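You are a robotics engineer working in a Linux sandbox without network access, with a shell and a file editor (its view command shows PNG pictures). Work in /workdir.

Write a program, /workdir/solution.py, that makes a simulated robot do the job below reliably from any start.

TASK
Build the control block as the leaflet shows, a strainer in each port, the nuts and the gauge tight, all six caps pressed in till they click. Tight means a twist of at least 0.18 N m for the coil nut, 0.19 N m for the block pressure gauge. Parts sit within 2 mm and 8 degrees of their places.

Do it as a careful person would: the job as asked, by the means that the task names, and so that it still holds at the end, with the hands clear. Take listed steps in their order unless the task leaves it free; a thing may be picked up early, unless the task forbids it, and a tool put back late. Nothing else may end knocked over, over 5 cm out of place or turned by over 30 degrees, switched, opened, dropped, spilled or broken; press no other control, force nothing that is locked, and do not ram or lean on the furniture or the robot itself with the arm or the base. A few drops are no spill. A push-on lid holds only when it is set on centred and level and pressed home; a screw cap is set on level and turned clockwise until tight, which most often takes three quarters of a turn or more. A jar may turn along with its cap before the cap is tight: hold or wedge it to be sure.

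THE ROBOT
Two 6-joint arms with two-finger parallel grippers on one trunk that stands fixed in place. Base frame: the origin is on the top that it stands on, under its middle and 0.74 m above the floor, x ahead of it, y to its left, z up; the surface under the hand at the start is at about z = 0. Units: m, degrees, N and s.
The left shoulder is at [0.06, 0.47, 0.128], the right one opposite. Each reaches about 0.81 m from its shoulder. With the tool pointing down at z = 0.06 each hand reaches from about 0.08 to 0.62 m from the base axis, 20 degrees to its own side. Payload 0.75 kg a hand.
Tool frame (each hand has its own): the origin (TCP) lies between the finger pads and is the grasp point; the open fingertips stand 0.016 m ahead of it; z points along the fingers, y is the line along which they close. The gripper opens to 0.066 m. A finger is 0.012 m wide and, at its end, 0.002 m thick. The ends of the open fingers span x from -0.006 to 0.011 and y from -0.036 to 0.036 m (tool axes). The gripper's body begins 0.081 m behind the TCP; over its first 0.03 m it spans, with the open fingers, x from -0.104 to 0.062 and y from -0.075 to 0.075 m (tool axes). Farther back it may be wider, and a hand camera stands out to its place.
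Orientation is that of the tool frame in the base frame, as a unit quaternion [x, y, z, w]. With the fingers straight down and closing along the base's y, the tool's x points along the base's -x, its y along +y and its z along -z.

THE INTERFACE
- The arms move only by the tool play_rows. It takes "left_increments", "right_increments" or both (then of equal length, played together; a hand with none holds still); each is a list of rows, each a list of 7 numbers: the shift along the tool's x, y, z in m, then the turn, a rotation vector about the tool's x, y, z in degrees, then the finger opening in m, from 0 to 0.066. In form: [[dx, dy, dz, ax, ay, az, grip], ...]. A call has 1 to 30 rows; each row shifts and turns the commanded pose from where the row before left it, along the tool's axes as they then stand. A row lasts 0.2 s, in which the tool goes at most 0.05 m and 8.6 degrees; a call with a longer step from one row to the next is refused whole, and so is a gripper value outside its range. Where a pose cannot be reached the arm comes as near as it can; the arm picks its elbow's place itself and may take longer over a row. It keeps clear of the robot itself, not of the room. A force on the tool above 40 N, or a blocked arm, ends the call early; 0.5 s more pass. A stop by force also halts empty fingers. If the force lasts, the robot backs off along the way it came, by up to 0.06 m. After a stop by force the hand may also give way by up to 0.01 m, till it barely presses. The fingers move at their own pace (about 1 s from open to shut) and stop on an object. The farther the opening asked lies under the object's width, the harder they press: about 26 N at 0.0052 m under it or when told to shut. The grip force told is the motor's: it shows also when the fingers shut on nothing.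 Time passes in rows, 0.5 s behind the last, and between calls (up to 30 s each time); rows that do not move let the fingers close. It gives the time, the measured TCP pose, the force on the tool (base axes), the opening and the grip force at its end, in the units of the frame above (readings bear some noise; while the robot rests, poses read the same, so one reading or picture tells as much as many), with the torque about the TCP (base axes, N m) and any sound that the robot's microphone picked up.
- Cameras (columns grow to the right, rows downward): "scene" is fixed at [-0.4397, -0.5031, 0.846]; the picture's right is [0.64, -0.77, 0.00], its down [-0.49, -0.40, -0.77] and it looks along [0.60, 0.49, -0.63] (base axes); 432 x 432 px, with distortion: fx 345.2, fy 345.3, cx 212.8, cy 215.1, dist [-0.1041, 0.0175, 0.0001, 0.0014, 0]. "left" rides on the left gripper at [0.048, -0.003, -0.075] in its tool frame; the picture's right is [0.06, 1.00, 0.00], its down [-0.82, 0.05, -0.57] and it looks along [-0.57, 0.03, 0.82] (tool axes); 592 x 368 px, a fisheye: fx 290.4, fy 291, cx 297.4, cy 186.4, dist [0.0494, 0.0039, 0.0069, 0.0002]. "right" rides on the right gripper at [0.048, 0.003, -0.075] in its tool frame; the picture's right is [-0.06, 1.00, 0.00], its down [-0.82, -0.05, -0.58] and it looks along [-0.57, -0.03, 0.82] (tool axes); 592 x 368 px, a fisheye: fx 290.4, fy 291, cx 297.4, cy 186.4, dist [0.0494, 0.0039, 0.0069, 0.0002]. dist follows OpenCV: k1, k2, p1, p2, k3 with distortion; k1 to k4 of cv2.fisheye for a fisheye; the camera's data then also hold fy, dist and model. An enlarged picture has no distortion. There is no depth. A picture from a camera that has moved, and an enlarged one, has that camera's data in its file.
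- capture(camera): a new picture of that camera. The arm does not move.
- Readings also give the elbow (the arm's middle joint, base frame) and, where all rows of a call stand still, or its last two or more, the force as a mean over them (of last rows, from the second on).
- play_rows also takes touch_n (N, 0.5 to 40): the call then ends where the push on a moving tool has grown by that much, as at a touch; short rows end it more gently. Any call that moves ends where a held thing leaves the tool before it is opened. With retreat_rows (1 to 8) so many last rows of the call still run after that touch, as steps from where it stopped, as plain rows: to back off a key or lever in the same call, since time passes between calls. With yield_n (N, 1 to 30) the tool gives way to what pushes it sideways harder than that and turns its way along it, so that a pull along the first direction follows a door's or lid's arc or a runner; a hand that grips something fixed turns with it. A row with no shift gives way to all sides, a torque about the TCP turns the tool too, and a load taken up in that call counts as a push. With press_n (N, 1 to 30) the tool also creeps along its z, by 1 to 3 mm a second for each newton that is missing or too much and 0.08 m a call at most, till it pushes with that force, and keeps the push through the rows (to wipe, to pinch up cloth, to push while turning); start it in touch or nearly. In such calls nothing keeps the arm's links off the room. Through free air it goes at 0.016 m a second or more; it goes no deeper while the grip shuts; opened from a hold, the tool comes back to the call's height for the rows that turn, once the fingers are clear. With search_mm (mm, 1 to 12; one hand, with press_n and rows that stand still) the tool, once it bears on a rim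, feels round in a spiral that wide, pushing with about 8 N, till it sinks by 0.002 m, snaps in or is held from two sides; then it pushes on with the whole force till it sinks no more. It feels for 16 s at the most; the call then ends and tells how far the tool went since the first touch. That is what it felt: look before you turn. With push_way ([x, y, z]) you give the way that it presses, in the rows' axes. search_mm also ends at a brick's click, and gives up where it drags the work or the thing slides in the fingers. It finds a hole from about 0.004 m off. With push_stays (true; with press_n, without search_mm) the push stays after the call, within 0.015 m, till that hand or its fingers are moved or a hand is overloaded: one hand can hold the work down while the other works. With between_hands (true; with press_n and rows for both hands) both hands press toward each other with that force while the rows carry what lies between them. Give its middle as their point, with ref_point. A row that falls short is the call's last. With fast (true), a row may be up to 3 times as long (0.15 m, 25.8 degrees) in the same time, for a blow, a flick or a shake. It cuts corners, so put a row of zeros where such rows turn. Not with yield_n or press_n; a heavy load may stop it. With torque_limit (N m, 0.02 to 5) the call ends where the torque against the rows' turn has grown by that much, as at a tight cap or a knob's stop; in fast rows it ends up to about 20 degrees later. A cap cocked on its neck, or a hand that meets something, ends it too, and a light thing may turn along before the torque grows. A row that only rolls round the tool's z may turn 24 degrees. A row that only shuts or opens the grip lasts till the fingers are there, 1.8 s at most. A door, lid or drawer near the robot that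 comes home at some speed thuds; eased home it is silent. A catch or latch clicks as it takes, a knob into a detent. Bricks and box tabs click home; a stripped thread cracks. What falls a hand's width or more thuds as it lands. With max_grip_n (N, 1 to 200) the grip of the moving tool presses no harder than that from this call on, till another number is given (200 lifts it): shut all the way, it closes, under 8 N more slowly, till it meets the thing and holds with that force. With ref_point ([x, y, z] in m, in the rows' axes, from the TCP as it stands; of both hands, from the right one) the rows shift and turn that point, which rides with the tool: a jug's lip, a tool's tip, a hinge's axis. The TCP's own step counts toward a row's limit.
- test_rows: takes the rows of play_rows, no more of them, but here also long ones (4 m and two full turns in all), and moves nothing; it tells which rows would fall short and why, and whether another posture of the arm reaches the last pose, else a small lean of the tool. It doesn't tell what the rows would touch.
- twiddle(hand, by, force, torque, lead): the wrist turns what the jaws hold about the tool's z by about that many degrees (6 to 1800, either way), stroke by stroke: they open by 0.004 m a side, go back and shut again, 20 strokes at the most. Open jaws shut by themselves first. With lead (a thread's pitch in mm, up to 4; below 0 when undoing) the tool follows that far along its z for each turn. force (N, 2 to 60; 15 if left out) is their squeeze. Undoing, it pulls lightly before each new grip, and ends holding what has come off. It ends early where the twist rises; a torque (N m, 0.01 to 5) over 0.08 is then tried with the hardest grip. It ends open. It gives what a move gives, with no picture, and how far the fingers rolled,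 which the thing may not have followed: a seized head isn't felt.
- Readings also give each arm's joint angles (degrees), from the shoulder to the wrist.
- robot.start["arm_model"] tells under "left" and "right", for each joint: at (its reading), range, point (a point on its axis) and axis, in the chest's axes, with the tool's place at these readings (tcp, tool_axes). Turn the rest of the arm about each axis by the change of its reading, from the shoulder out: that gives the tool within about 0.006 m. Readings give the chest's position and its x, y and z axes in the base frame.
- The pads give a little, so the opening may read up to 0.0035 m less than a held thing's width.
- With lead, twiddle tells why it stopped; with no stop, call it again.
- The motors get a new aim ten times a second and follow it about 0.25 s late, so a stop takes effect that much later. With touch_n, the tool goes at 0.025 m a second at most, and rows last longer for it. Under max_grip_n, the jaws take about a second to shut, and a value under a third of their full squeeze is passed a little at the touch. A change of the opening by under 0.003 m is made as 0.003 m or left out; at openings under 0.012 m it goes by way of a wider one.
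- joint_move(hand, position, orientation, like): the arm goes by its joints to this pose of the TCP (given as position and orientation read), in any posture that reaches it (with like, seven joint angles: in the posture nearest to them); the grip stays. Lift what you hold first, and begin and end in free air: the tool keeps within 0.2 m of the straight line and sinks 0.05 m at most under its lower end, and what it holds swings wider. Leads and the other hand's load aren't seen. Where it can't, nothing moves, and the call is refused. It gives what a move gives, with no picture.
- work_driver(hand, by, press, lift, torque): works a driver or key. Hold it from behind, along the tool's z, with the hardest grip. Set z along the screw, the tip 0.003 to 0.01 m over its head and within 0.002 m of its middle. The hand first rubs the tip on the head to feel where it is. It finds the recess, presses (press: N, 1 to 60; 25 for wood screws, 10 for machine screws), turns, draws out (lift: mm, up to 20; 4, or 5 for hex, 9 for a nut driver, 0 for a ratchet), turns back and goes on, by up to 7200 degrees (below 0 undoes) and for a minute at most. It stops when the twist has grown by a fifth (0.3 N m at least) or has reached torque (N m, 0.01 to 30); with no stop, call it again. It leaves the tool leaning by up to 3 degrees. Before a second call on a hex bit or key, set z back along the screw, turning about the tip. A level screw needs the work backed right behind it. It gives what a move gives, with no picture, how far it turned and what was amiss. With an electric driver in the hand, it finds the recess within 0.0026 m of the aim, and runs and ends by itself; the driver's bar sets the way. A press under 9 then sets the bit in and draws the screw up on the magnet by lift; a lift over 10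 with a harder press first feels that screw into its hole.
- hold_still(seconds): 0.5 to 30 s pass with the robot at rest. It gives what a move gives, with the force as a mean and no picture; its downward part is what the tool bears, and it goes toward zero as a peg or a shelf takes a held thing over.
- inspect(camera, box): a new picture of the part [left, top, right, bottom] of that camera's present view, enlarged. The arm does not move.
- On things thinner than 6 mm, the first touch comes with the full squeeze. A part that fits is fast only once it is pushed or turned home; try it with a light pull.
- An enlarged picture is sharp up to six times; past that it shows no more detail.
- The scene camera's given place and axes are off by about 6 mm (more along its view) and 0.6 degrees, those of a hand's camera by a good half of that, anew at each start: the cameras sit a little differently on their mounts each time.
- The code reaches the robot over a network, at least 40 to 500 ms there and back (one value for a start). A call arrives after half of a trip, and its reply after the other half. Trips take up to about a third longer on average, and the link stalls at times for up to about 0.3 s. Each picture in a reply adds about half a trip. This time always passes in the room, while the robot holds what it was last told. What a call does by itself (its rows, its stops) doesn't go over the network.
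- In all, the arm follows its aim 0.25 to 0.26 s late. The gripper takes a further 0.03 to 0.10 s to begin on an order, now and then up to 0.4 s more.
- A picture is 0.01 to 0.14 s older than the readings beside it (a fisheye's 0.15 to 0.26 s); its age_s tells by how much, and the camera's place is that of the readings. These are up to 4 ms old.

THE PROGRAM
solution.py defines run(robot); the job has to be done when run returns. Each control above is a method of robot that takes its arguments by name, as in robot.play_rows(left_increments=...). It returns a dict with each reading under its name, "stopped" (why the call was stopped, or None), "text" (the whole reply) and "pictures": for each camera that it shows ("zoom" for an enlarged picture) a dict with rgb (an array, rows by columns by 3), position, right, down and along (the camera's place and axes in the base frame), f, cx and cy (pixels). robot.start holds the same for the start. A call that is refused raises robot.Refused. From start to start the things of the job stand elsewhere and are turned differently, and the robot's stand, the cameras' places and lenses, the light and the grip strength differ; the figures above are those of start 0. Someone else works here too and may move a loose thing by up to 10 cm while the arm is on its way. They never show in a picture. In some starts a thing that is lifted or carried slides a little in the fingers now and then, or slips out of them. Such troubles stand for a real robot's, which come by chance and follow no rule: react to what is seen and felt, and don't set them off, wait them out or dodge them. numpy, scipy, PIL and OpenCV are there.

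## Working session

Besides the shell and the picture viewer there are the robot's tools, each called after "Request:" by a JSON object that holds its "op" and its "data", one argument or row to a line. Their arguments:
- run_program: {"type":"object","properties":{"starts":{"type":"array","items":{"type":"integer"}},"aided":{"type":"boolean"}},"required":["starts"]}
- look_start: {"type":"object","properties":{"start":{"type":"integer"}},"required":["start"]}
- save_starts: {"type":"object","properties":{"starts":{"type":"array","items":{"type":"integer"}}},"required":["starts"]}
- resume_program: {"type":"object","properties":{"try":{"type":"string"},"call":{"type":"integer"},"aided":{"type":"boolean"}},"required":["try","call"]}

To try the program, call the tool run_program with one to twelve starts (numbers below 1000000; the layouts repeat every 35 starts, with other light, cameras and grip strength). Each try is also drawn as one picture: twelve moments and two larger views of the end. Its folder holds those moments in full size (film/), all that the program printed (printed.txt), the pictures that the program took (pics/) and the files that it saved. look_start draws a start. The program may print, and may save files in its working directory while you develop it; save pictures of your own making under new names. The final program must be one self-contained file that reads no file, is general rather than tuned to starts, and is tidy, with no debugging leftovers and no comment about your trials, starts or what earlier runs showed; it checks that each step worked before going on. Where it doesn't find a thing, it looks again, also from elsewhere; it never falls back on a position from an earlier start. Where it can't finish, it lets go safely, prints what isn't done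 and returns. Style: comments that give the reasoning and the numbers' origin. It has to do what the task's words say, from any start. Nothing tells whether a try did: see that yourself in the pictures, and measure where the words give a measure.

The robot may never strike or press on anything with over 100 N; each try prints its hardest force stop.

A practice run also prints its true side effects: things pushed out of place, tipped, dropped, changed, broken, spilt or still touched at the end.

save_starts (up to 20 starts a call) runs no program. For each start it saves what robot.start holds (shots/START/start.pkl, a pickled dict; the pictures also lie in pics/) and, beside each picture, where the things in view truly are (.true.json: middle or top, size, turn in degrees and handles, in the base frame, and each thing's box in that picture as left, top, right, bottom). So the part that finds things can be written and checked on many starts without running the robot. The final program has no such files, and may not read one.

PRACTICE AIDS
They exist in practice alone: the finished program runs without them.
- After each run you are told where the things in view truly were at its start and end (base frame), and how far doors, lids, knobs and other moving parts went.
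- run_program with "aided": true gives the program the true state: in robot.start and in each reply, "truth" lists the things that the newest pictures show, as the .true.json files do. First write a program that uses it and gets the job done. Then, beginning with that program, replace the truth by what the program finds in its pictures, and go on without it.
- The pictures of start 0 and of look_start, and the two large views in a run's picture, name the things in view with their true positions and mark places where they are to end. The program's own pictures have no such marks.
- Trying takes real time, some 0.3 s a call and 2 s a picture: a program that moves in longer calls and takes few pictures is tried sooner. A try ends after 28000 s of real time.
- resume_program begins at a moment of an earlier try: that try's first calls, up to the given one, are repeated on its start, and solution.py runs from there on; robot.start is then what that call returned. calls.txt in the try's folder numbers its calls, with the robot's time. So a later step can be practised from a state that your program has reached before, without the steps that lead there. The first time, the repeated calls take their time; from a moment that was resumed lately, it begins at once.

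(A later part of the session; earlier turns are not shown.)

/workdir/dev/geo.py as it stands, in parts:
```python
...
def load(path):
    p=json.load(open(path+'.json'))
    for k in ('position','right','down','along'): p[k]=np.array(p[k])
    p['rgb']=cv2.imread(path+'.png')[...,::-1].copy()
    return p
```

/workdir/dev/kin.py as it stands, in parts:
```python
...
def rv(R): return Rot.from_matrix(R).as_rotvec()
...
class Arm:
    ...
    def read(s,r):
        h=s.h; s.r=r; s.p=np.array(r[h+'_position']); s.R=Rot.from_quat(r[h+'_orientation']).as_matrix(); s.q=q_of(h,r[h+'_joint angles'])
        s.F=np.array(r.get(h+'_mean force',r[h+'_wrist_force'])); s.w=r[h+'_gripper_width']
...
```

```bash
cd /workdir; cat dev/vis0.py dev/fitter.py; cat solution.py
```

```text
import numpy as np, cv2
from scipy.ndimage import gaussian_filter1d
from kin import *
class View:
    def __init__(s,pic):
        s.rgb=pic['rgb']; s.f=pic['f']; s.c=np.array([pic['cx'],pic['cy']])
        A=np.stack([pic['right'],pic['down'],pic['along']],1); u,_,vt=np.linalg.svd(A); s.R=u@vt; s.p=np.array(pic['position'])
        im=cv2.GaussianBlur(s.rgb.astype(np.float32),(0,0),0.6); r,g,b=im[...,0],im[...,1],im[...,2]
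        lum=(r+g+b)/3
        s.ch=np.stack([lum,(r-b)],-1)
    def px(s,Y): return Y[...,:2]/Y[...,2:]*s.f+s.c
def circle(c,r,n,u=(1,0,0),v=(0,1,0)):
    a=(np.arange(n)+.5)*2*np.pi/n; o=np.cos(a)[:,None]*u+np.sin(a)[:,None]*v
    return np.asarray(c)+r*o,-np.sin(a)[:,None]*u+np.cos(a)[:,None]*v,o
def seg(a,b,out,n):
    a=np.array(a,float); b=np.array(b,float); t=(np.arange(n)+.5)/n
    return a+t[:,None]*(b-a),np.tile((b-a)/np.linalg.norm(b-a),(n,1)),np.tile(np.array(out,float),(n,1))
def hit_box(o,X,lo,hi):
    d=X-o; d=np.where(np.abs(d)<1e-9,1e-9,d); t0=(np.array(lo)-o)/d; t1=(np.array(hi)-o)/d
    return np.maximum(np.minimum(t0,t1).max(1),0)<np.minimum(np.maximum(t0,t1).min(1),1)
def hit_cyl(o,X,c,r,z0,z1):
    d=X-o; dz=np.where(np.abs(d[:,2])<1e-9,1e-9,d[:,2]); ta=(z0-o[2])/dz; tb=(z1-o[2])/dz
    lo=np.maximum(np.minimum(ta,tb),0); hi=np.minimum(np.maximum(ta,tb),1); e=o[:2]-np.array(c[:2])
    t=np.clip(-(d[:,:2]@e)/((d[:,:2]**2).sum(1)+1e-12),lo,hi)
    return (lo<hi)&(np.linalg.norm(e+t[:,None]*d[:,:2],axis=1)<r)
def edges(view,uv,n,ch,sign,R,K=3):
    s=np.arange(-R-3,R+3.01,0.5,dtype=np.float32); t=np.stack([-n[:,1],n[:,0]],1); prof=0
    for k in (-1.5,0,1.5):
        P=(uv[:,None]+s[None,:,None]*n[:,None]+k*t[:,None]).astype(np.float32)
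        prof=prof+cv2.remap(view.ch,P[...,0],P[...,1],cv2.INTER_LINEAR,borderMode=cv2.BORDER_REPLICATE)/3
    prof=np.take_along_axis(prof,ch[:,None,None],2)[...,0]
    g=-gaussian_filter1d(prof,1.4,axis=1,order=1)*2
    g=np.where(sign[:,None]==0,np.abs(g),g*sign[:,None])
    a,b,c=g[:,5:-7],g[:,6:-6],g[:,7:-5]
    pk=np.where((b>a)&(b>=c)&(b>2.0),b,0); idx=np.argsort(-pk,1)[:,:K]
    T=lambda m:np.take_along_axis(m,idx,1)
    off=s[6:-6][idx]+0.25*(T(a)-T(c))/np.minimum(T(a)-2*T(b)+T(c),-1e-6)*(T(pk)>0)
    return off,T(pk)
def normals(view,Y,Ty,Oy):
    uv=view.px(Y); t=view.px(Y+1e-4*Ty)-uv; t/=np.linalg.norm(t,axis=1)[:,None]+1e-12
    n=np.stack([t[:,1],-t[:,0]],1); n*=np.sign(((view.px(Y+1e-4*Oy)-uv)*n).sum(1))[:,None]
    return uv,n
from vis0 import *
LUM,WARM=0,1
class Lines:
    def __init__(s): s.E=[]
    def add(s,e,ch,sg): s.E.append((*e,np.full(len(e[0]),ch),np.full(len(e[0]),sg)))
    def out(s): return [np.concatenate(z) for z in zip(*s.E)]
TOP=.056
PORTS=[np.array([-.036,-.0024+.065*k,TOP]) for k in (1,0,-1)]; STEMS=[np.array([.0252,.0302+.065*k,.127]) for k in (1,0,-1)]; GP=np.array([.025,-.102,TOP])
def block_model(o):
    L=Lines(); T=TOP; c=.0011
    for p in PORTS: L.add(circle(p,.0072,24),LUM,-1)
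    L.add(circle(GP,.00645,24),LUM,-1)
    for s in STEMS:
        L.add(circle(s,.00645,16),LUM,1); d=(o-s)[:2]; a=np.arctan2(d[1],d[0]); b=np.arccos(min(1,.0065/np.linalg.norm(d)))
        for sg in (-1,1):
            n=np.array([np.cos(a+sg*b),np.sin(a+sg*b),0]); L.add(seg(s+n*.0065-[0,0,.059],s+n*.0065-[0,0,.02],n,8),LUM,0)
    for ax,n in ((0,50),(1,20)):
        P=lambda v,l,z:(v,l,z) if ax==0 else (l,v,z)
        for sg in (-1,1):
            v=sg*(.055,.135)[ax]; l=(.129,.049)[ax]; k=(o[ax]-v)*sg/(o[2]-T)
            v,z=(v-sg*c,T) if k<-1 else (v,T-c) if k<0 else (v,.012)
            L.add(seg(P(v,-l,z),P(v,l,z),P(sg,0,0),n),WARM,1)
            v=sg*(.0649,.1598)[ax]; l=(.156,.061)[ax]; z=.012 if (o[ax]-v)*sg<0 else 0
            L.add(seg(P(v,-l,z),P(v,l,z),P(sg,0,0),n),LUM,-1)
    for a in (-1,1):
        for b in (-1,1): L.add(circle((a*.054,b*.149,.012),.0075,12),LUM,1)
    if o[0]<.036: L.add(seg((.0461,-.059,T),(.0461,.1247,T),(-1,0,0),30),LUM,-1)
    E=L.out(); X=E[0]; Xs=X+(o-X)/np.linalg.norm(o-X,axis=1)[:,None]*0.003
    h=hit_box(o,Xs,(-.0535,-.1335,0),(.0535,.1335,T-.0002))|hit_box(o,Xs,(.0464,-.06,0),(.05,.126,.079))
    for s in STEMS: h|=hit_cyl(o,Xs,s,.0062,0,.1267)|hit_cyl(o,Xs,s,.015,0,T+.007)
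    return [e[~h] for e in E]
def project(view,model,pose):
    R,t=pose; X,T,O,ch,sg=model(-t@R); Y=X@R.T+t
    ok=Y[:,2]>.02; X,Y,T,O,ch,sg=(a[ok] for a in (X,Y,T,O,ch,sg))
    uv,n=normals(view,Y,T@R.T,O@R.T); ok=(uv>5).all(1)&(uv<586).all(1)
    iu=np.clip(uv,0,591).astype(int); ok&=view.mask[iu[:,1],iu[:,0]]==0
    return X[ok],uv[ok],n[ok],ch[ok],sg[ok]
def fit(view,model,pose,sigma,radii,x=None):
    sigma=np.asarray(sigma,float); x=np.zeros(len(sigma)) if x is None else np.array(x,float)
    for R in radii:
        X,uv,n,ch,sg=project(view,model,pose(x))
        if len(X)<8: return x,0,0
        off,st=edges(view,uv,n,ch,sg,R); J=[]
        for d in np.eye(len(x))*1e-5:
            A,t=pose(x+d); J.append(((view.px(X@A.T+t)-uv)*n).sum(1)/1e-5)
        J=np.array(J).T; dx=np.zeros(len(x)); q=st/(st+8)*(st/(st.max(1,keepdims=True)+1e-6))**.5
        for s in np.geomspace(R/1.5,max(R/5,.45),6):
            r=off-(J@dx)[:,None]; w=q*np.exp(-.5*(r/s)**2); w=w/(w.sum(1,keepdims=True)+.1); W=w.sum(1)/(s*s*4)
            m=(w*off).sum(1)/(w.sum(1)+1e-12); H=J.T@(J*W[:,None])+np.diag(sigma**-2)
            dx=np.linalg.solve(H,J.T@(W*m)-x/sigma**2)
        x=x+dx
    good=((np.abs(off-(J@dx)[:,None])<1)&(st>3)).any(1)
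    return x,good.sum(),good.mean()
def holes(view):
    lum=view.ch[...,0]; bg=cv2.morphologyEx(lum,cv2.MORPH_CLOSE,np.ones((61,61),np.uint8)); m=(lum<.45*bg).astype(np.uint8); out=[]
    for c in cv2.findContours(m,cv2.RETR_LIST,cv2.CHAIN_APPROX_NONE)[0]:
        if len(c)<16: continue
        (x,y),(a,b),_=cv2.fitEllipse(c); A=cv2.contourArea(c)
        if b<90 and a>4 and abs(A/(np.pi*a*b/4)-1)<.06: out.append((x,y,np.sqrt(a*b)))
    return out
import sys; sys.path.insert(0,'/workdir/dev')
from kin import *
import pickle,time
def run(robot):
    log=[]; t0=time.time()
    A=Arm(robot,'right',log); L=Arm(robot,'left',log)
    def jm(a,q,g=None,hold=2):
        q0=ik(a.h,a.P,a.C); n=1
        while True:
            Ps=[fk(a.h,q0+(q-q0)*i/n) for i in range(n+1)]
            if all(np.linalg.norm(x[0]-y[0])<.04 and np.degrees(np.linalg.norm(rv(x[1].T@y[1])))<7 for x,y in zip(Ps,Ps[1:])): break
            n+=1
        a.play(Ps[1:]+[Ps[-1]]*hold,g)
    jm(A,ik('right',np.array([0.3,-0.47,0.3]),down(0)))
    q0=ik('left',np.array([.27,.0,.16]),down(-60)); jm(L,q0)
    for js in ((0,2,4),(1,3,5)):
        q=q0.copy()
        for n,s in ((12,1),(24,-1),(24,1),(12,-1)):
            for i in range(n):
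                for j in js: q[j]+=np.radians(s*(.15 if j==1 else .1))
                L.play([fk('left',q)]); log[-1]['tag']=js
    pickle.dump(log,open('log.pkl','wb')); print('real',time.time()-t0)
```

View /workdir/start0/pics/000_scene.png

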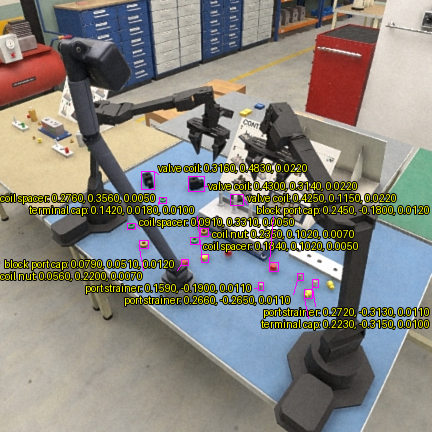

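```bash
cd /workdir; ls runs runs/004_start2 runs/004_start2/pics | head -80; ls tmp | head -60; cat dev/k2.py; cat dev/geo.py; python3 - <<'E'
import json
d=json.load(open('/workdir/shots/2/pics/000_scene.true.json')) if __import__('os').path.exists('/workdir/shots/2/pics/000_scene.true.json') else None
print(str(d)[:900])
E
ls shots/2 shots/2/pics
```

```text
runs:
002_start2
003_start2
004_start2
005_start2
006_start2
007_start4
007_start7
007_start9
008_start7

runs/004_start2:
calls.txt
film
film.png
log.pkl
pics
printed.txt
solution.py

runs/004_start2/pics:
000_left.json
000_left.png
000_right.json
000_right.png
000_scene.json
000_scene.png
001_zoom.json
001_zoom.png
002_zoom.json
002_zoom.png
003_zoom.json
003_zoom.png
007_zoom.json
007_zoom.png
009_zoom.json
009_zoom.png
012_zoom.json
012_zoom.png
014_zoom.json
014_zoom.png
017_zoom.json
017_zoom.png
019_zoom.json
019_zoom.png
022_zoom.json
022_zoom.png
026_zoom.json
026_zoom.png
028_zoom.json
028_zoom.png
031_zoom.json
031_zoom.png
036_zoom.json
036_zoom.png
040_zoom.json
040_zoom.png
045_zoom.json
045_zoom.png
048_zoom.json
048_zoom.png
050_zoom.json
050_zoom.png
052_zoom.json
052_zoom.png
056_zoom.json
056_zoom.png
059_zoom.json
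059_zoom.png
061_zoom.json
061_zoom.png
065_zoom.json
065_zoom.png
069_zoom.json
069_zoom.png
072_zoom.json
072_zoom.png
a.png
b.png
ba0.pkl
ba1.pkl
k1.pkl
import sys; sys.path.insert(0,'/workdir/dev')
from fitter import *; import pickle
from scipy.optimize import least_squares
np.set_printoptions(precision=2,suppress=True,linewidth=200)
D=pickle.load(open('tmp/k1.pkl','rb'))
def frames(h,q):
    S=shoulder(h); A=rz(q[0]); e=S+A@ry(q[1]+UOFF)@[0,0,UPPER]; B=A@ry(q[1]+q[2]); w=e+B[:,2]*FORE; C=B@rz(q[3]); R=C@ry(q[4])@rz(q[5])
    return np.array([S,S,e,w,w,w]),np.array([[0,0,1],A[:,1],A[:,1],B[:,2],C[:,1],R[:,2]]),w+R[:,2]*HAND,R
def grav(h,q):
    P,A,p,R=frames(h,q); ms=[(.8,(P[1]+P[2])/2+(P[2]-P[1])*.2,2),(.7,(P[2]+P[3])/2,3),(.75,P[3]+R@[-.015,0,.09],6)]
    return np.array([sum(m*9.81*np.cross(c-P[j],[0,0,-1])@A[j] for m,c,n in ms if j<n) for j in range(6)])
for run,E in D.items():
  E=[e for e in E if e['n']>150]
  for e in E:
    e['g']=grav(e['h'],e['q']); e['d']=np.degrees(ik(e['h'],e['P'],e['C'])-e['q'])
    Rc,pc=e['cam']; e['tc']=(e['R'].T@Rc,e['R'].T@(pc-e['p']))
  TC={h:(Rot.from_matrix([e['tc'][0] for e in E if e['h']==h]).mean().as_matrix(),np.mean([e['tc'][1] for e in E if e['h']==h],0)) for h in SIDE}
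  for e in E:
    Rc,pc=e['cam']; R=Rc@TC[e['h']][0].T; e['qq']=ik(e['h'],pc-R@TC[e['h']][1],R)
  for mode in (0,1,2,3):
    def res(x,show=False):
        r=[]; B=rz(x[2]); org=np.array([x[0],x[1],0])
        for e in E:
            a=x[3:33] if e['h']=='left' else x[33:63]
            q=e['qq']+a[:6]+(mode>0)*a[12:18]*e['g']+(mode>1)*a[18:24]*np.tanh(e['d']/.3)
            p,R=fk(e['h'],q)
            if mode>2: S=shoulder(e['h']); Q=Rv([a[24],a[25],0]); p=S+Q@(p-S)+a[26:29]; R=Q@R
            Rc=R@TC[e['h']][0]@Rv(a[9:12]); pc=p+R@(TC[e['h']][1]+a[6:9])
            Rb,tb=e['pose']; Rm=B@Rb.T; pm=org-Rm@tb; f=np.array([0,0,.1])
            r.append(np.r_[(pc+Rc@f-pm-Rm@f)*1000,np.degrees(rv(Rc@Rm.T))*3])
        if show: return np.array(r)
        s=np.r_[[.04]*6,[.002]*3,[.004]*3,[.005,.005,.005,.03,.03,.1],[.01]*6,[.01]*2,[.003]*4]
        return np.r_[np.ravel(r),x[3:33]/s*.3,x[33:]/s*.3]
    o=least_squares(res,np.r_[.32,.05,np.zeros(61)],x_scale=.01,max_nfev=8); r=res(o.x,True)
    print(run,mode,'rms mm',r[:,:3].std(0),'deg',r[:,3:].std(0)/3,'block',o.x[:2]*1000,np.degrees(o.x[2]).round(2))
    if mode==2:
        for a in (o.x[3:33],o.x[33:]): print('   off',np.degrees(a[:6]),'cam',a[6:9]*1000,np.degrees(a[9:12]),'sag',np.degrees(a[13:18]),'play',np.degrees(a[18:24]))
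        if run.endswith('7'): print((r[[i for i,e in enumerate(E) if e['h']=='left']][-12:]*[1,1,1,1/3,1/3,1/3]).round(1).T)
import numpy as np, cv2, pickle, json
def proj(p, X):
    X=np.atleast_2d(X)-np.asarray(p['position'])
    x=X@np.asarray(p['right']); y=X@np.asarray(p['down']); z=X@np.asarray(p['along'])
    a=x/z; b=y/z
    m=p.get('model')
    if m=='radial':
        k1,k2,p1,p2,k3=p['dist']; r2=a*a+b*b
        s=1+k1*r2+k2*r2**2+k3*r2**3
        a,b=a*s+2*p1*a*b+p2*(r2+2*a*a), b*s+p1*(r2+2*b*b)+2*p2*a*b
    elif m=='fisheye':
        r=np.hypot(x,y); t=np.arctan2(r,z); k=p['dist']
        td=t*(1+k[0]*t**2+k[1]*t**4+k[2]*t**6+k[3]*t**8)
        a=x/r*td; b=y/r*td
    return np.stack([p['cx']+p['f']*a, p['cy']+p.get('fy',p['f'])*b],1)
def ortho(p, z=0.0, x0=-0.05,x1=0.6,y0=-0.65,y1=0.65,res=0.002):
    xs=np.arange(x1,x0,-res); ys=np.arange(y1,y0,-res)
    Y,X=np.meshgrid(ys,xs)
    uv=proj(p,np.stack([X.ravel(),Y.ravel(),np.full(X.size,z)],1)).reshape(*X.shape,2).astype(np.float32)
    return cv2.remap(p['rgb'],uv[...,0],uv[...,1],cv2.INTER_CUBIC)
def load(path):
    p=json.load(open(path+'.json'))
    for k in ('position','right','down','along'): p[k]=np.array(p[k])
    p['rgb']=cv2.imread(path+'.png')[...,::-1].copy()
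    return p
{'time_s': 0.0, 'things': [{'name': 'coil spacer', 'centre': [0.081, 0.049, 0.005], 'size': [0.028, 0.028, 0.009], 'yaw': 117.0, 'tilt': 0, 'foot_top_z': [0.0, 0.009], 'box': [179, 248, 189, 259]}, {'name': 'valve coil', 'centre': [0.352, 0.28, 0.022], 'size': [0.036, 0.063, 0.044], 'yaw': -152.0, 'tilt': 0, 'foot_top_z': [0.0, 0.044], 'box': [195, 128, 218, 148]}, {'name': 'port strainer', 'centre': [0.413, 0.119, 0.011], 'size': [0.014, 0.014, 0.022], 'yaw': -99.0, 'tilt': 0, 'foot_top_z': [0.0, 0.022], 'box': [255, 160, 260, 167]}, {'name': 'coil spacer', 'centre': [0.216, 0.096, 0.005], 'size': [0.028, 0.028, 0.009], 'yaw': 148.0, 'tilt': 0, 'foot_top_z': [0.0, 0.009], 'box': [206, 206, 215, 216]}, {'name': 'valve coil', 'centre': [0.252, 0.368, 0.022], 'size': [0.036, 0.063, 0.044], 'yaw': 60.0, 'tilt': 0, 'foot_top_z': [0.0, 0.044], 'box': [149, 126, 173, 146]}, {'name': 'port stra
shots/2:
pics
start.pkl

shots/2/pics:
000_left.json
000_left.png
000_left.true.json
000_right.json
000_right.png
000_right.true.json
000_scene.json
000_scene.png
000_scene.true.json
```

```bash
cd /workdir; python3 - <<'E'
import pickle,cv2,numpy as np
L=pickle.load(open('runs/004_start2/log.pkl','rb'))
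P=[e for e in L if 'pic' in e]
print(len(P))
ims=[]
for i,e in enumerate(P):
    im=cv2.resize(e['pic']['rgb'][...,::-1],(296,296),interpolation=cv2.INTER_AREA); cv2.putText(im,str(i),(5,20),0,.7,(0,0,255),2); ims.append(im)
while len(ims)%5: ims.append(ims[0]*0)
cv2.imwrite('tmp/a.png',np.vstack([np.hstack(ims[i:i+5]) for i in range(0,len(ims),5)]))
E
```

```text
25
```

View /workdir/tmp/a.png

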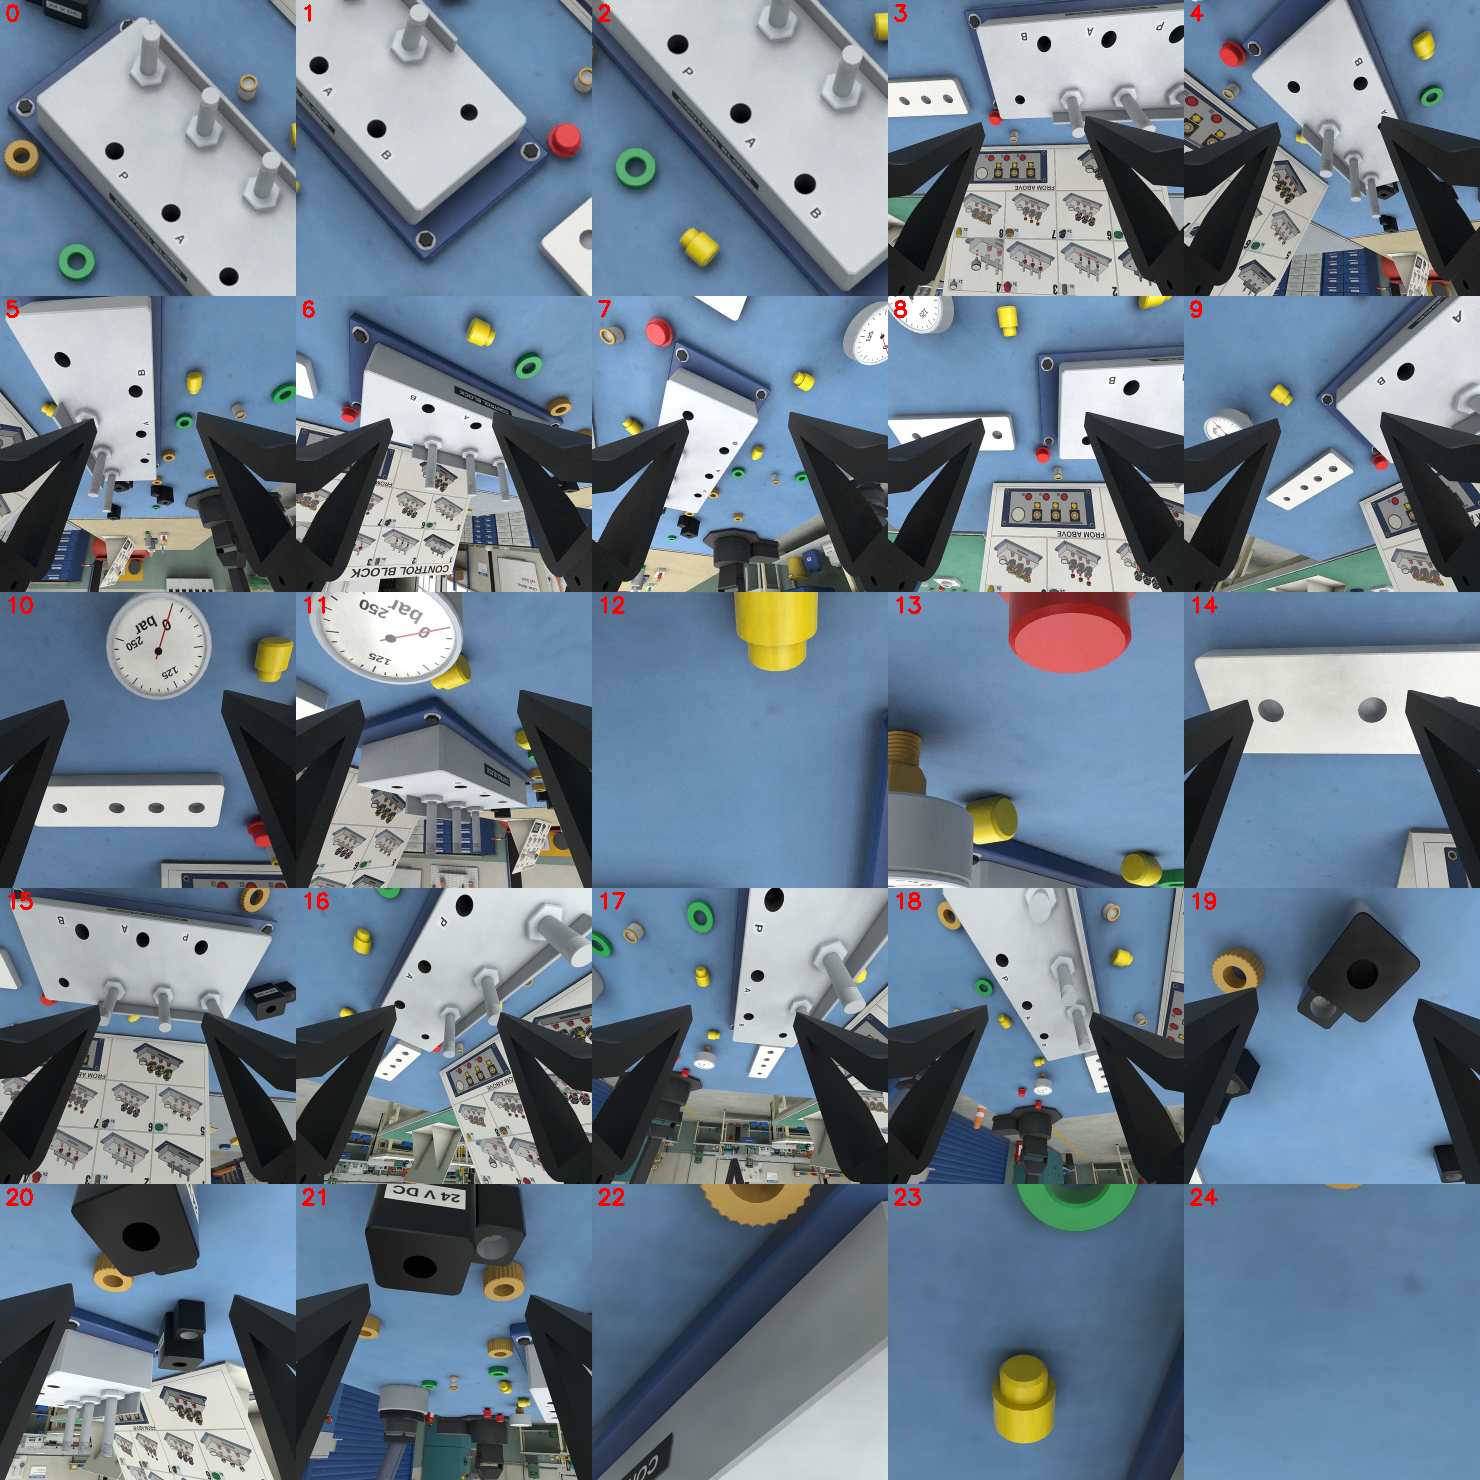

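```bash
cd /workdir; python3 - <<'E'
import sys; sys.path.insert(0,'dev')
from kin import *; import pickle
np.set_printoptions(precision=1,suppress=True,linewidth=220)
L=pickle.load(open('runs/008_start7/log.pkl','rb'))
E=[e for e in L if 'tag' in e]
for i in list(range(0,72,3))+list(range(72,144,6)):
    e=E[i]; r=e['r']; p=np.array(r['left_position']); R=Rot.from_quat(r['left_orientation']).as_matrix()
    print(i,(e['P']-E[0]['P'])*1000,'err',(p-e['P'])*1000,'rot',np.degrees(rv(R@e['C'].T)).round(2),'F',np.array(r['left_wrist_force']), round(r['time_s'],1))
print(E[3]['r']['text'][:900]); print([k for k in E[3]['r']])
import json; print(open('runs/004_start2/pics/007_zoom.json').read())
E
```

```text
0 [0. 0. 0.] err [1.5 2.4 1.1] rot [ 0.5 -0.2  0.7] F [-7.2 14.7 -4.3] 7.5
3 [ 1.6  3.  -1.6] err [-0.1 -1.2  2.4] rot [-0.3 -0.5  0.1] F [ 0.5 -2.2  1.9] 10.6
6 [ 3.2  5.9 -3.1] err [-2.2 -1.8  0.2] rot [ 0.1 -0.3 -0.3] F [ 0.3 -2.2  0.9] 14.0
9 [ 4.8  8.9 -4.6] err [-1.7 -1.3 -0.1] rot [ 0.2 -0.5 -0.3] F [-1.4  0.6  0.1] 17.1
12 [ 5.3  9.9 -5.1] err [-0.7 -0.4 -0.5] rot [ 0.2 -0.3 -0.1] F [-3.7  4.4 -0.4] 20.2
15 [ 3.7  6.9 -3.6] err [ 1.6  1.5 -1.8] rot [ 0.5 -0.2  0.2] F [-0.8  1.9 -0.1] 23.2
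18 [ 2.1  3.9 -2.1] err [ 1.8  2.8 -1.4] rot [ 0.8 -0.2  0.2] F [-3.7 10.9 -4.1] 26.3
21 [ 0.5  1.  -0.5] err [ 3.5  3.1 -1.3] rot [ 0.6 -0.1  0.5] F [-3.5  9.3 -4.1] 29.4
24 [-1.1 -2.   1. ] err [2.8 1.8 1.6] rot [ 0.5 -0.2  0.4] F [-5.7 15.  -5. ] 32.5
27 [-2.8 -4.9  2.6] err [3.3 0.8 0.2] rot [ 0.4 -0.5  0.2] F [1.5 0.2 0.1] 35.5
30 [-4.4 -7.8  4.2] err [ 3.6  0.7 -1.3] rot [ 0.2 -0.3  0.5] F [ 2.4 -2.9  0.7] 38.6
33 [ -6.2 -10.7   5.9] err [ 3.7  1.7 -1.9] rot [ 0.5 -0.3  0.4] F [ 0.9 -0.2  1. ] 41.6
36 [ -6.7 -11.7   6.4] err [ 2.6  1.3 -1.3] rot [ 0.6 -0.4  0.2] F [-3.6  7.6 -2.1] 44.8
39 [-5.  -8.8  4.8] err [ 0.7 -1.7  0.3] rot [ 0.  -0.5 -0.1] F [ 2.5 -3.7  2.4] 47.8
42 [-3.3 -5.9  3.2] err [-1.7 -1.6 -2.6] rot [ 0.3 -0.3 -0.3] F [  4.1 -12.2   3.4] 50.8
45 [-1.6 -2.9  1.6] err [-2.  -2.6 -0.3] rot [ 0.  -0.4 -0.4] F [ 1.8 -8.8  3.6] 53.9
48 [0. 0. 0.] err [-1.5 -1.4  0.1] rot [ 0.3 -0.4 -0.4] F [-1.4  1.9 -0.2] 57.1
51 [ 1.6  3.  -1.6] err [-0.8 -2.7 -0.2] rot [-0.1 -0.4 -0.3] F [ 2.6 -8.2  3.4] 60.1
54 [ 3.2  5.9 -3.1] err [-1.6 -2.   0. ] rot [ 0.1 -0.5 -0.3] F [-2.5  4.3 -0.9] 63.2
57 [ 4.8  8.9 -4.6] err [-1.1 -3.1  0.6] rot [-0.1 -0.5 -0.3] F [ 1.2 -5.2  2. ] 66.3
60 [ 5.3  9.9 -5.1] err [-0.2 -0.7 -1.5] rot [ 0.2 -0.2 -0.1] F [-2.8  2.7 -2. ] 69.4
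63 [ 3.7  6.9 -3.6] err [ 1.6  1.3 -0.9] rot [ 0.6 -0.   0.2] F [-4.3 12.9 -5.2] 72.5
66 [ 2.1  3.9 -2.1] err [ 3.5  1.2 -0.1] rot [ 0.4 -0.4  0.3] F [0.7 1.4 0.3] 75.7
69 [ 0.5  1.  -0.5] err [ 4.1  1.6 -1.8] rot [ 0.6 -0.3  0.4] F [-0.6  3.1  0.2] 78.8
72 [-0.2 -0.9 -0.8] err [ 3.4  1.  -1.3] rot [ 0.1 -0.1  0.5] F [ 1.  -3.1  1.3] 82.1
78 [ 1.9 -0.4 -8.9] err [2.2 1.8 2.8] rot [ 0.2 -0.2  0.5] F [-4.1  8.3 -1.4] 88.4
84 [  3.2  -0.1 -14.3] err [1.9 0.8 2.4] rot [-0.1 -0.4  0.4] F [-2.5  4.   0.4] 94.5
90 [ 1.2 -0.6 -6.2] err [ 1.8  0.6 -5.1] rot [ 0.8  0.1 -0.3] F [ 1.3 -0.9 -0.9] 100.7
96 [-0.9 -1.   1.9] err [  2.    0.6 -10. ] rot [ 1.5  0.2 -0.1] F [ 0.4 -1.1 -3.2] 106.8
102 [-3.  -1.4 10. ] err [  2.1   0.2 -13.5] rot [ 1.9  0.5 -0.3] F [-0.2 -1.8 -4.9] 113.1
108 [-4.5 -1.5 15.4] err [ 2.7 -0.6 -9.7] rot [ 1.6  0.1 -0.1] F [ 5.1 -8.7 -1.2] 119.3
114 [-2.3 -1.3  7.3] err [ 0.7 -0.6 -3.2] rot [0.4 0.1 0.2] F [ 1.9 -3.9  0.4] 125.6
120 [-0.2 -0.9 -0.8] err [ 0.9 -0.7  3.8] rot [-0.6 -0.4  0.3] F [ 1.1 -2.1  3.3] 131.8
126 [ 1.9 -0.4 -8.9] err [1.1 0.2 4.6] rot [-0.3 -0.5  0.7] F [-1.9  4.7  1. ] 138.1
132 [  3.2  -0.1 -14.3] err [ 1.1 -0.1  3. ] rot [-0.1 -0.4  0.1] F [-0.3  2.   1.3] 144.4
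138 [ 1.2 -0.6 -6.2] err [ 1.  -0.3 -5.5] rot [ 0.8 -0.  -0.4] F [ 1.3 -1.2 -0.8] 150.5
time_s: 10.6
left_position: [0.2721, 0.0027, 0.1603]
left_orientation: [0.496, 0.868, 0.004, -0.001]
left_wrist_force: [0.5, -2.2, 1.9]
left_wrist_torque: [0.02, -0.06, 0.14]
left_gripper_width: 0.066
left_gripper_force: 0.0
left_joint angles: [65.7, 33.4, 0.0, 53.8, -0.3, 93.2, 6.1]
left_elbow: [0.1481, 0.274, 0.3459]
right_position: [0.3003, -0.471, 0.2981]
right_orientation: [0.0, 1.0, 0.009, -0.003]
right_wrist_force: [4.7, 1.5, 4.3]
right_wrist_torque: [-0.1, 0.11, -0.1]
right_gripper_width: 0.066
right_gripper_force: 0.1
right_joint angles: [-1.1, -20.7, 0.0, 97.6, 1.0, 103.4, -0.9]
right_elbow: [0.009, -0.469, 0.4299]
left joints allow a turn about the tool's z of: [180.0, -170.0]
chest position: [0.0, 0.0002, 0.128]
chest axes: [[1.0, 0.0, 0.0], [0.0, 1.0, 0.0], [0.0, 0.0, 1.0]]
['stopped', 'text', 'time_s', 'left_position', 'left_orientation', 'left_wrist_force', 'left_wrist_torque', 'left_gripper_width', 'left_gripper_force', 'left_joint angles', 'left_elbow', 'right_position', 'right_orientation', 'right_wrist_force', 'right_wrist_torque', 'right_gripper_width', 'right_gripper_force', 'right_joint angles', 'right_elbow', "left joints allow a turn about the tool's z of", 'chest position', 'chest axes']
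{"position": [0.2415, 0.0025, 0.2496], "right": [0.0588, 0.9982, -0.0129], "down": [0.704, -0.0323, 0.7094], "along": [0.7077, -0.0508, -0.7047], "f": 321.5, "cx": 298.7, "cy": 300.5, "age_s": 0.236}
```

```bash
cd /workdir; cat dev/k1.py; python3 - <<'E'
import pickle,numpy as np
for s in (0,3,7,11,15):
    d=pickle.load(open(f'shots/{s}/start.pkl','rb'))
    print(s,d['left_position'],d['left_orientation'],d['right_position'],d['right_orientation'],d['left_gripper_width'])
print([k for k in d]); 
for j in d['arm_model']['left']['joints'] if 'joints' in d['arm_model']['left'] else []: print(j)
print(str(d['arm_model']['left'])[:1200])
E
```

```text
import sys; sys.path.insert(0,'/workdir/dev')
from fitter import *; import pickle,itertools
np.set_printoptions(precision=2,suppress=True,linewidth=200)
res={}
for run in ('007_start4','007_start7','007_start9'):
    log=pickle.load(open(f'runs/{run}/log.pkl','rb')); out=[]
    for e in log:
        if 'pic' not in e: continue
        v=View(e['pic']); v.mask=cv2.dilate(cv2.morphologyEx((v.ch[...,0]<70).astype(np.uint8),cv2.MORPH_OPEN,np.ones((45,45),np.uint8)),np.ones((25,25),np.uint8)); v.mask[:230]=0
        H=[]
        for x,y,d in holes(v):
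            r=np.r_[(np.array([x,y])-v.c)/v.f,1]; w=v.R@r; t=(TOP-v.p[2])/w[2]
            if t>0 and .008<d*t/v.f<.02: H.append(v.p+t*w)
        best=(0,0,None); M=PORTS+[GP]
        for a,b in itertools.combinations(H,2):
            for m,n in itertools.permutations(M,2):
                yaw=np.angle(complex(*(b-a)[:2])/complex(*(n-m)[:2]))
                if abs(np.linalg.norm(a-b)/np.linalg.norm(m-n)-1)>.12 or abs(yaw)>.2: continue
                B=rz(yaw); org=(a+b)/2-B@(m+n)/2; piv=(m+n)/2
                def pose(x): 
                    R=B@Rv(x[3:]); return v.R.T@R,v.R.T@(org+B@piv-R@piv+x[:3]-v.p)
                x,k,fr=fit(v,block_model,pose,[.02]*3+[.06]*3,[14,10,6,3,2])
                if k>best[0]: best=(k,fr,pose(x))
            if best[1]>.8: break
        if best[1]>.6: out.append({k:e[k] for k in ('h','q','p','R','P','C')}|dict(cam=(v.R,v.p),pose=best[2],n=best[0]))
        print('%d/%.2f'%best[:2],end=' ')
    print(); res[run]=out
pickle.dump(res,open('tmp/k1.pkl','wb'))
0 [0.3188, 0.153, 0.2668] [0.003, 1.0, 0.008, -0.006] [0.2651, -0.1162, 0.3058] [-0.003, 1.0, -0.009, -0.005] 0.066
3 [0.3669, 0.3874, 0.268] [0.001, 1.0, 0.003, -0.009] [0.3005, -0.4694, 0.3242] [-0.003, 1.0, -0.001, -0.008] 0.0659
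7 [0.3289, 0.1307, 0.2663] [0.003, 1.0, 0.008, -0.007] [0.3361, -0.105, 0.2659] [-0.004, 1.0, -0.009, -0.007] 0.066
11 [0.3069, 0.2854, 0.2943] [0.0, 1.0, 0.006, -0.007] [0.2843, -0.0438, 0.2656] [-0.005, 1.0, -0.01, -0.006] 0.0661
15 [0.3667, 0.3401, 0.2672] [0.001, 1.0, 0.004, -0.01] [0.2858, -0.0303, 0.2656] [-0.004, 1.0, -0.01, -0.005] 0.066
['stopped', 'text', 'time_s', 'left_position', 'left_orientation', 'left_wrist_force', 'left_wrist_torque', 'left_gripper_width', 'left_gripper_force', 'left_joint angles', 'left_elbow', 'right_position', 'right_orientation', 'right_wrist_force', 'right_wrist_torque', 'right_gripper_width', 'right_gripper_force', 'right_joint angles', 'right_elbow', 'chest position', 'chest axes', 'pictures', 'arm_model']
{'at': [22.98, -3.9, 0.0, 87.07, 0.03, 98.03, 22.8], 'range': [[-175.0, 175.0], [-104.0, 70.0], [0.0, 0.0], [2.0, 178.0], [-175.0, 175.0], [-105.0, 126.0], [-175.0, 175.0]], 'point': [[0.06, 0.47, -0.048], [0.06, 0.47, 0.0], [0.06, 0.47, 0.0], [0.0959, 0.4548, 0.3034], [0.2787, 0.3772, 0.3272], [0.3701, 0.3385, 0.3391], [0.3681, 0.3393, 0.2343]], 'axis': [[0.0, 0.0, -1.0], [0.3904, 0.9206, 0.0], [0.0, 0.0, 0.0], [0.3904, 0.9206, 0.0], [-0.9141, 0.3876, -0.1189], [0.3904, 0.9206, -0.0005], [0.0195, -0.0078, 0.9998]], 'slides': [False, False, False, False, False, False, False], 'tcp': [0.3663, 0.34, 0.1393], 'tool_axes': [[-0.9998, 0.0023, 0.0188], [0.0024, 1.0, 0.0077], [-0.0188, 0.0078, -0.9998]]}
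```

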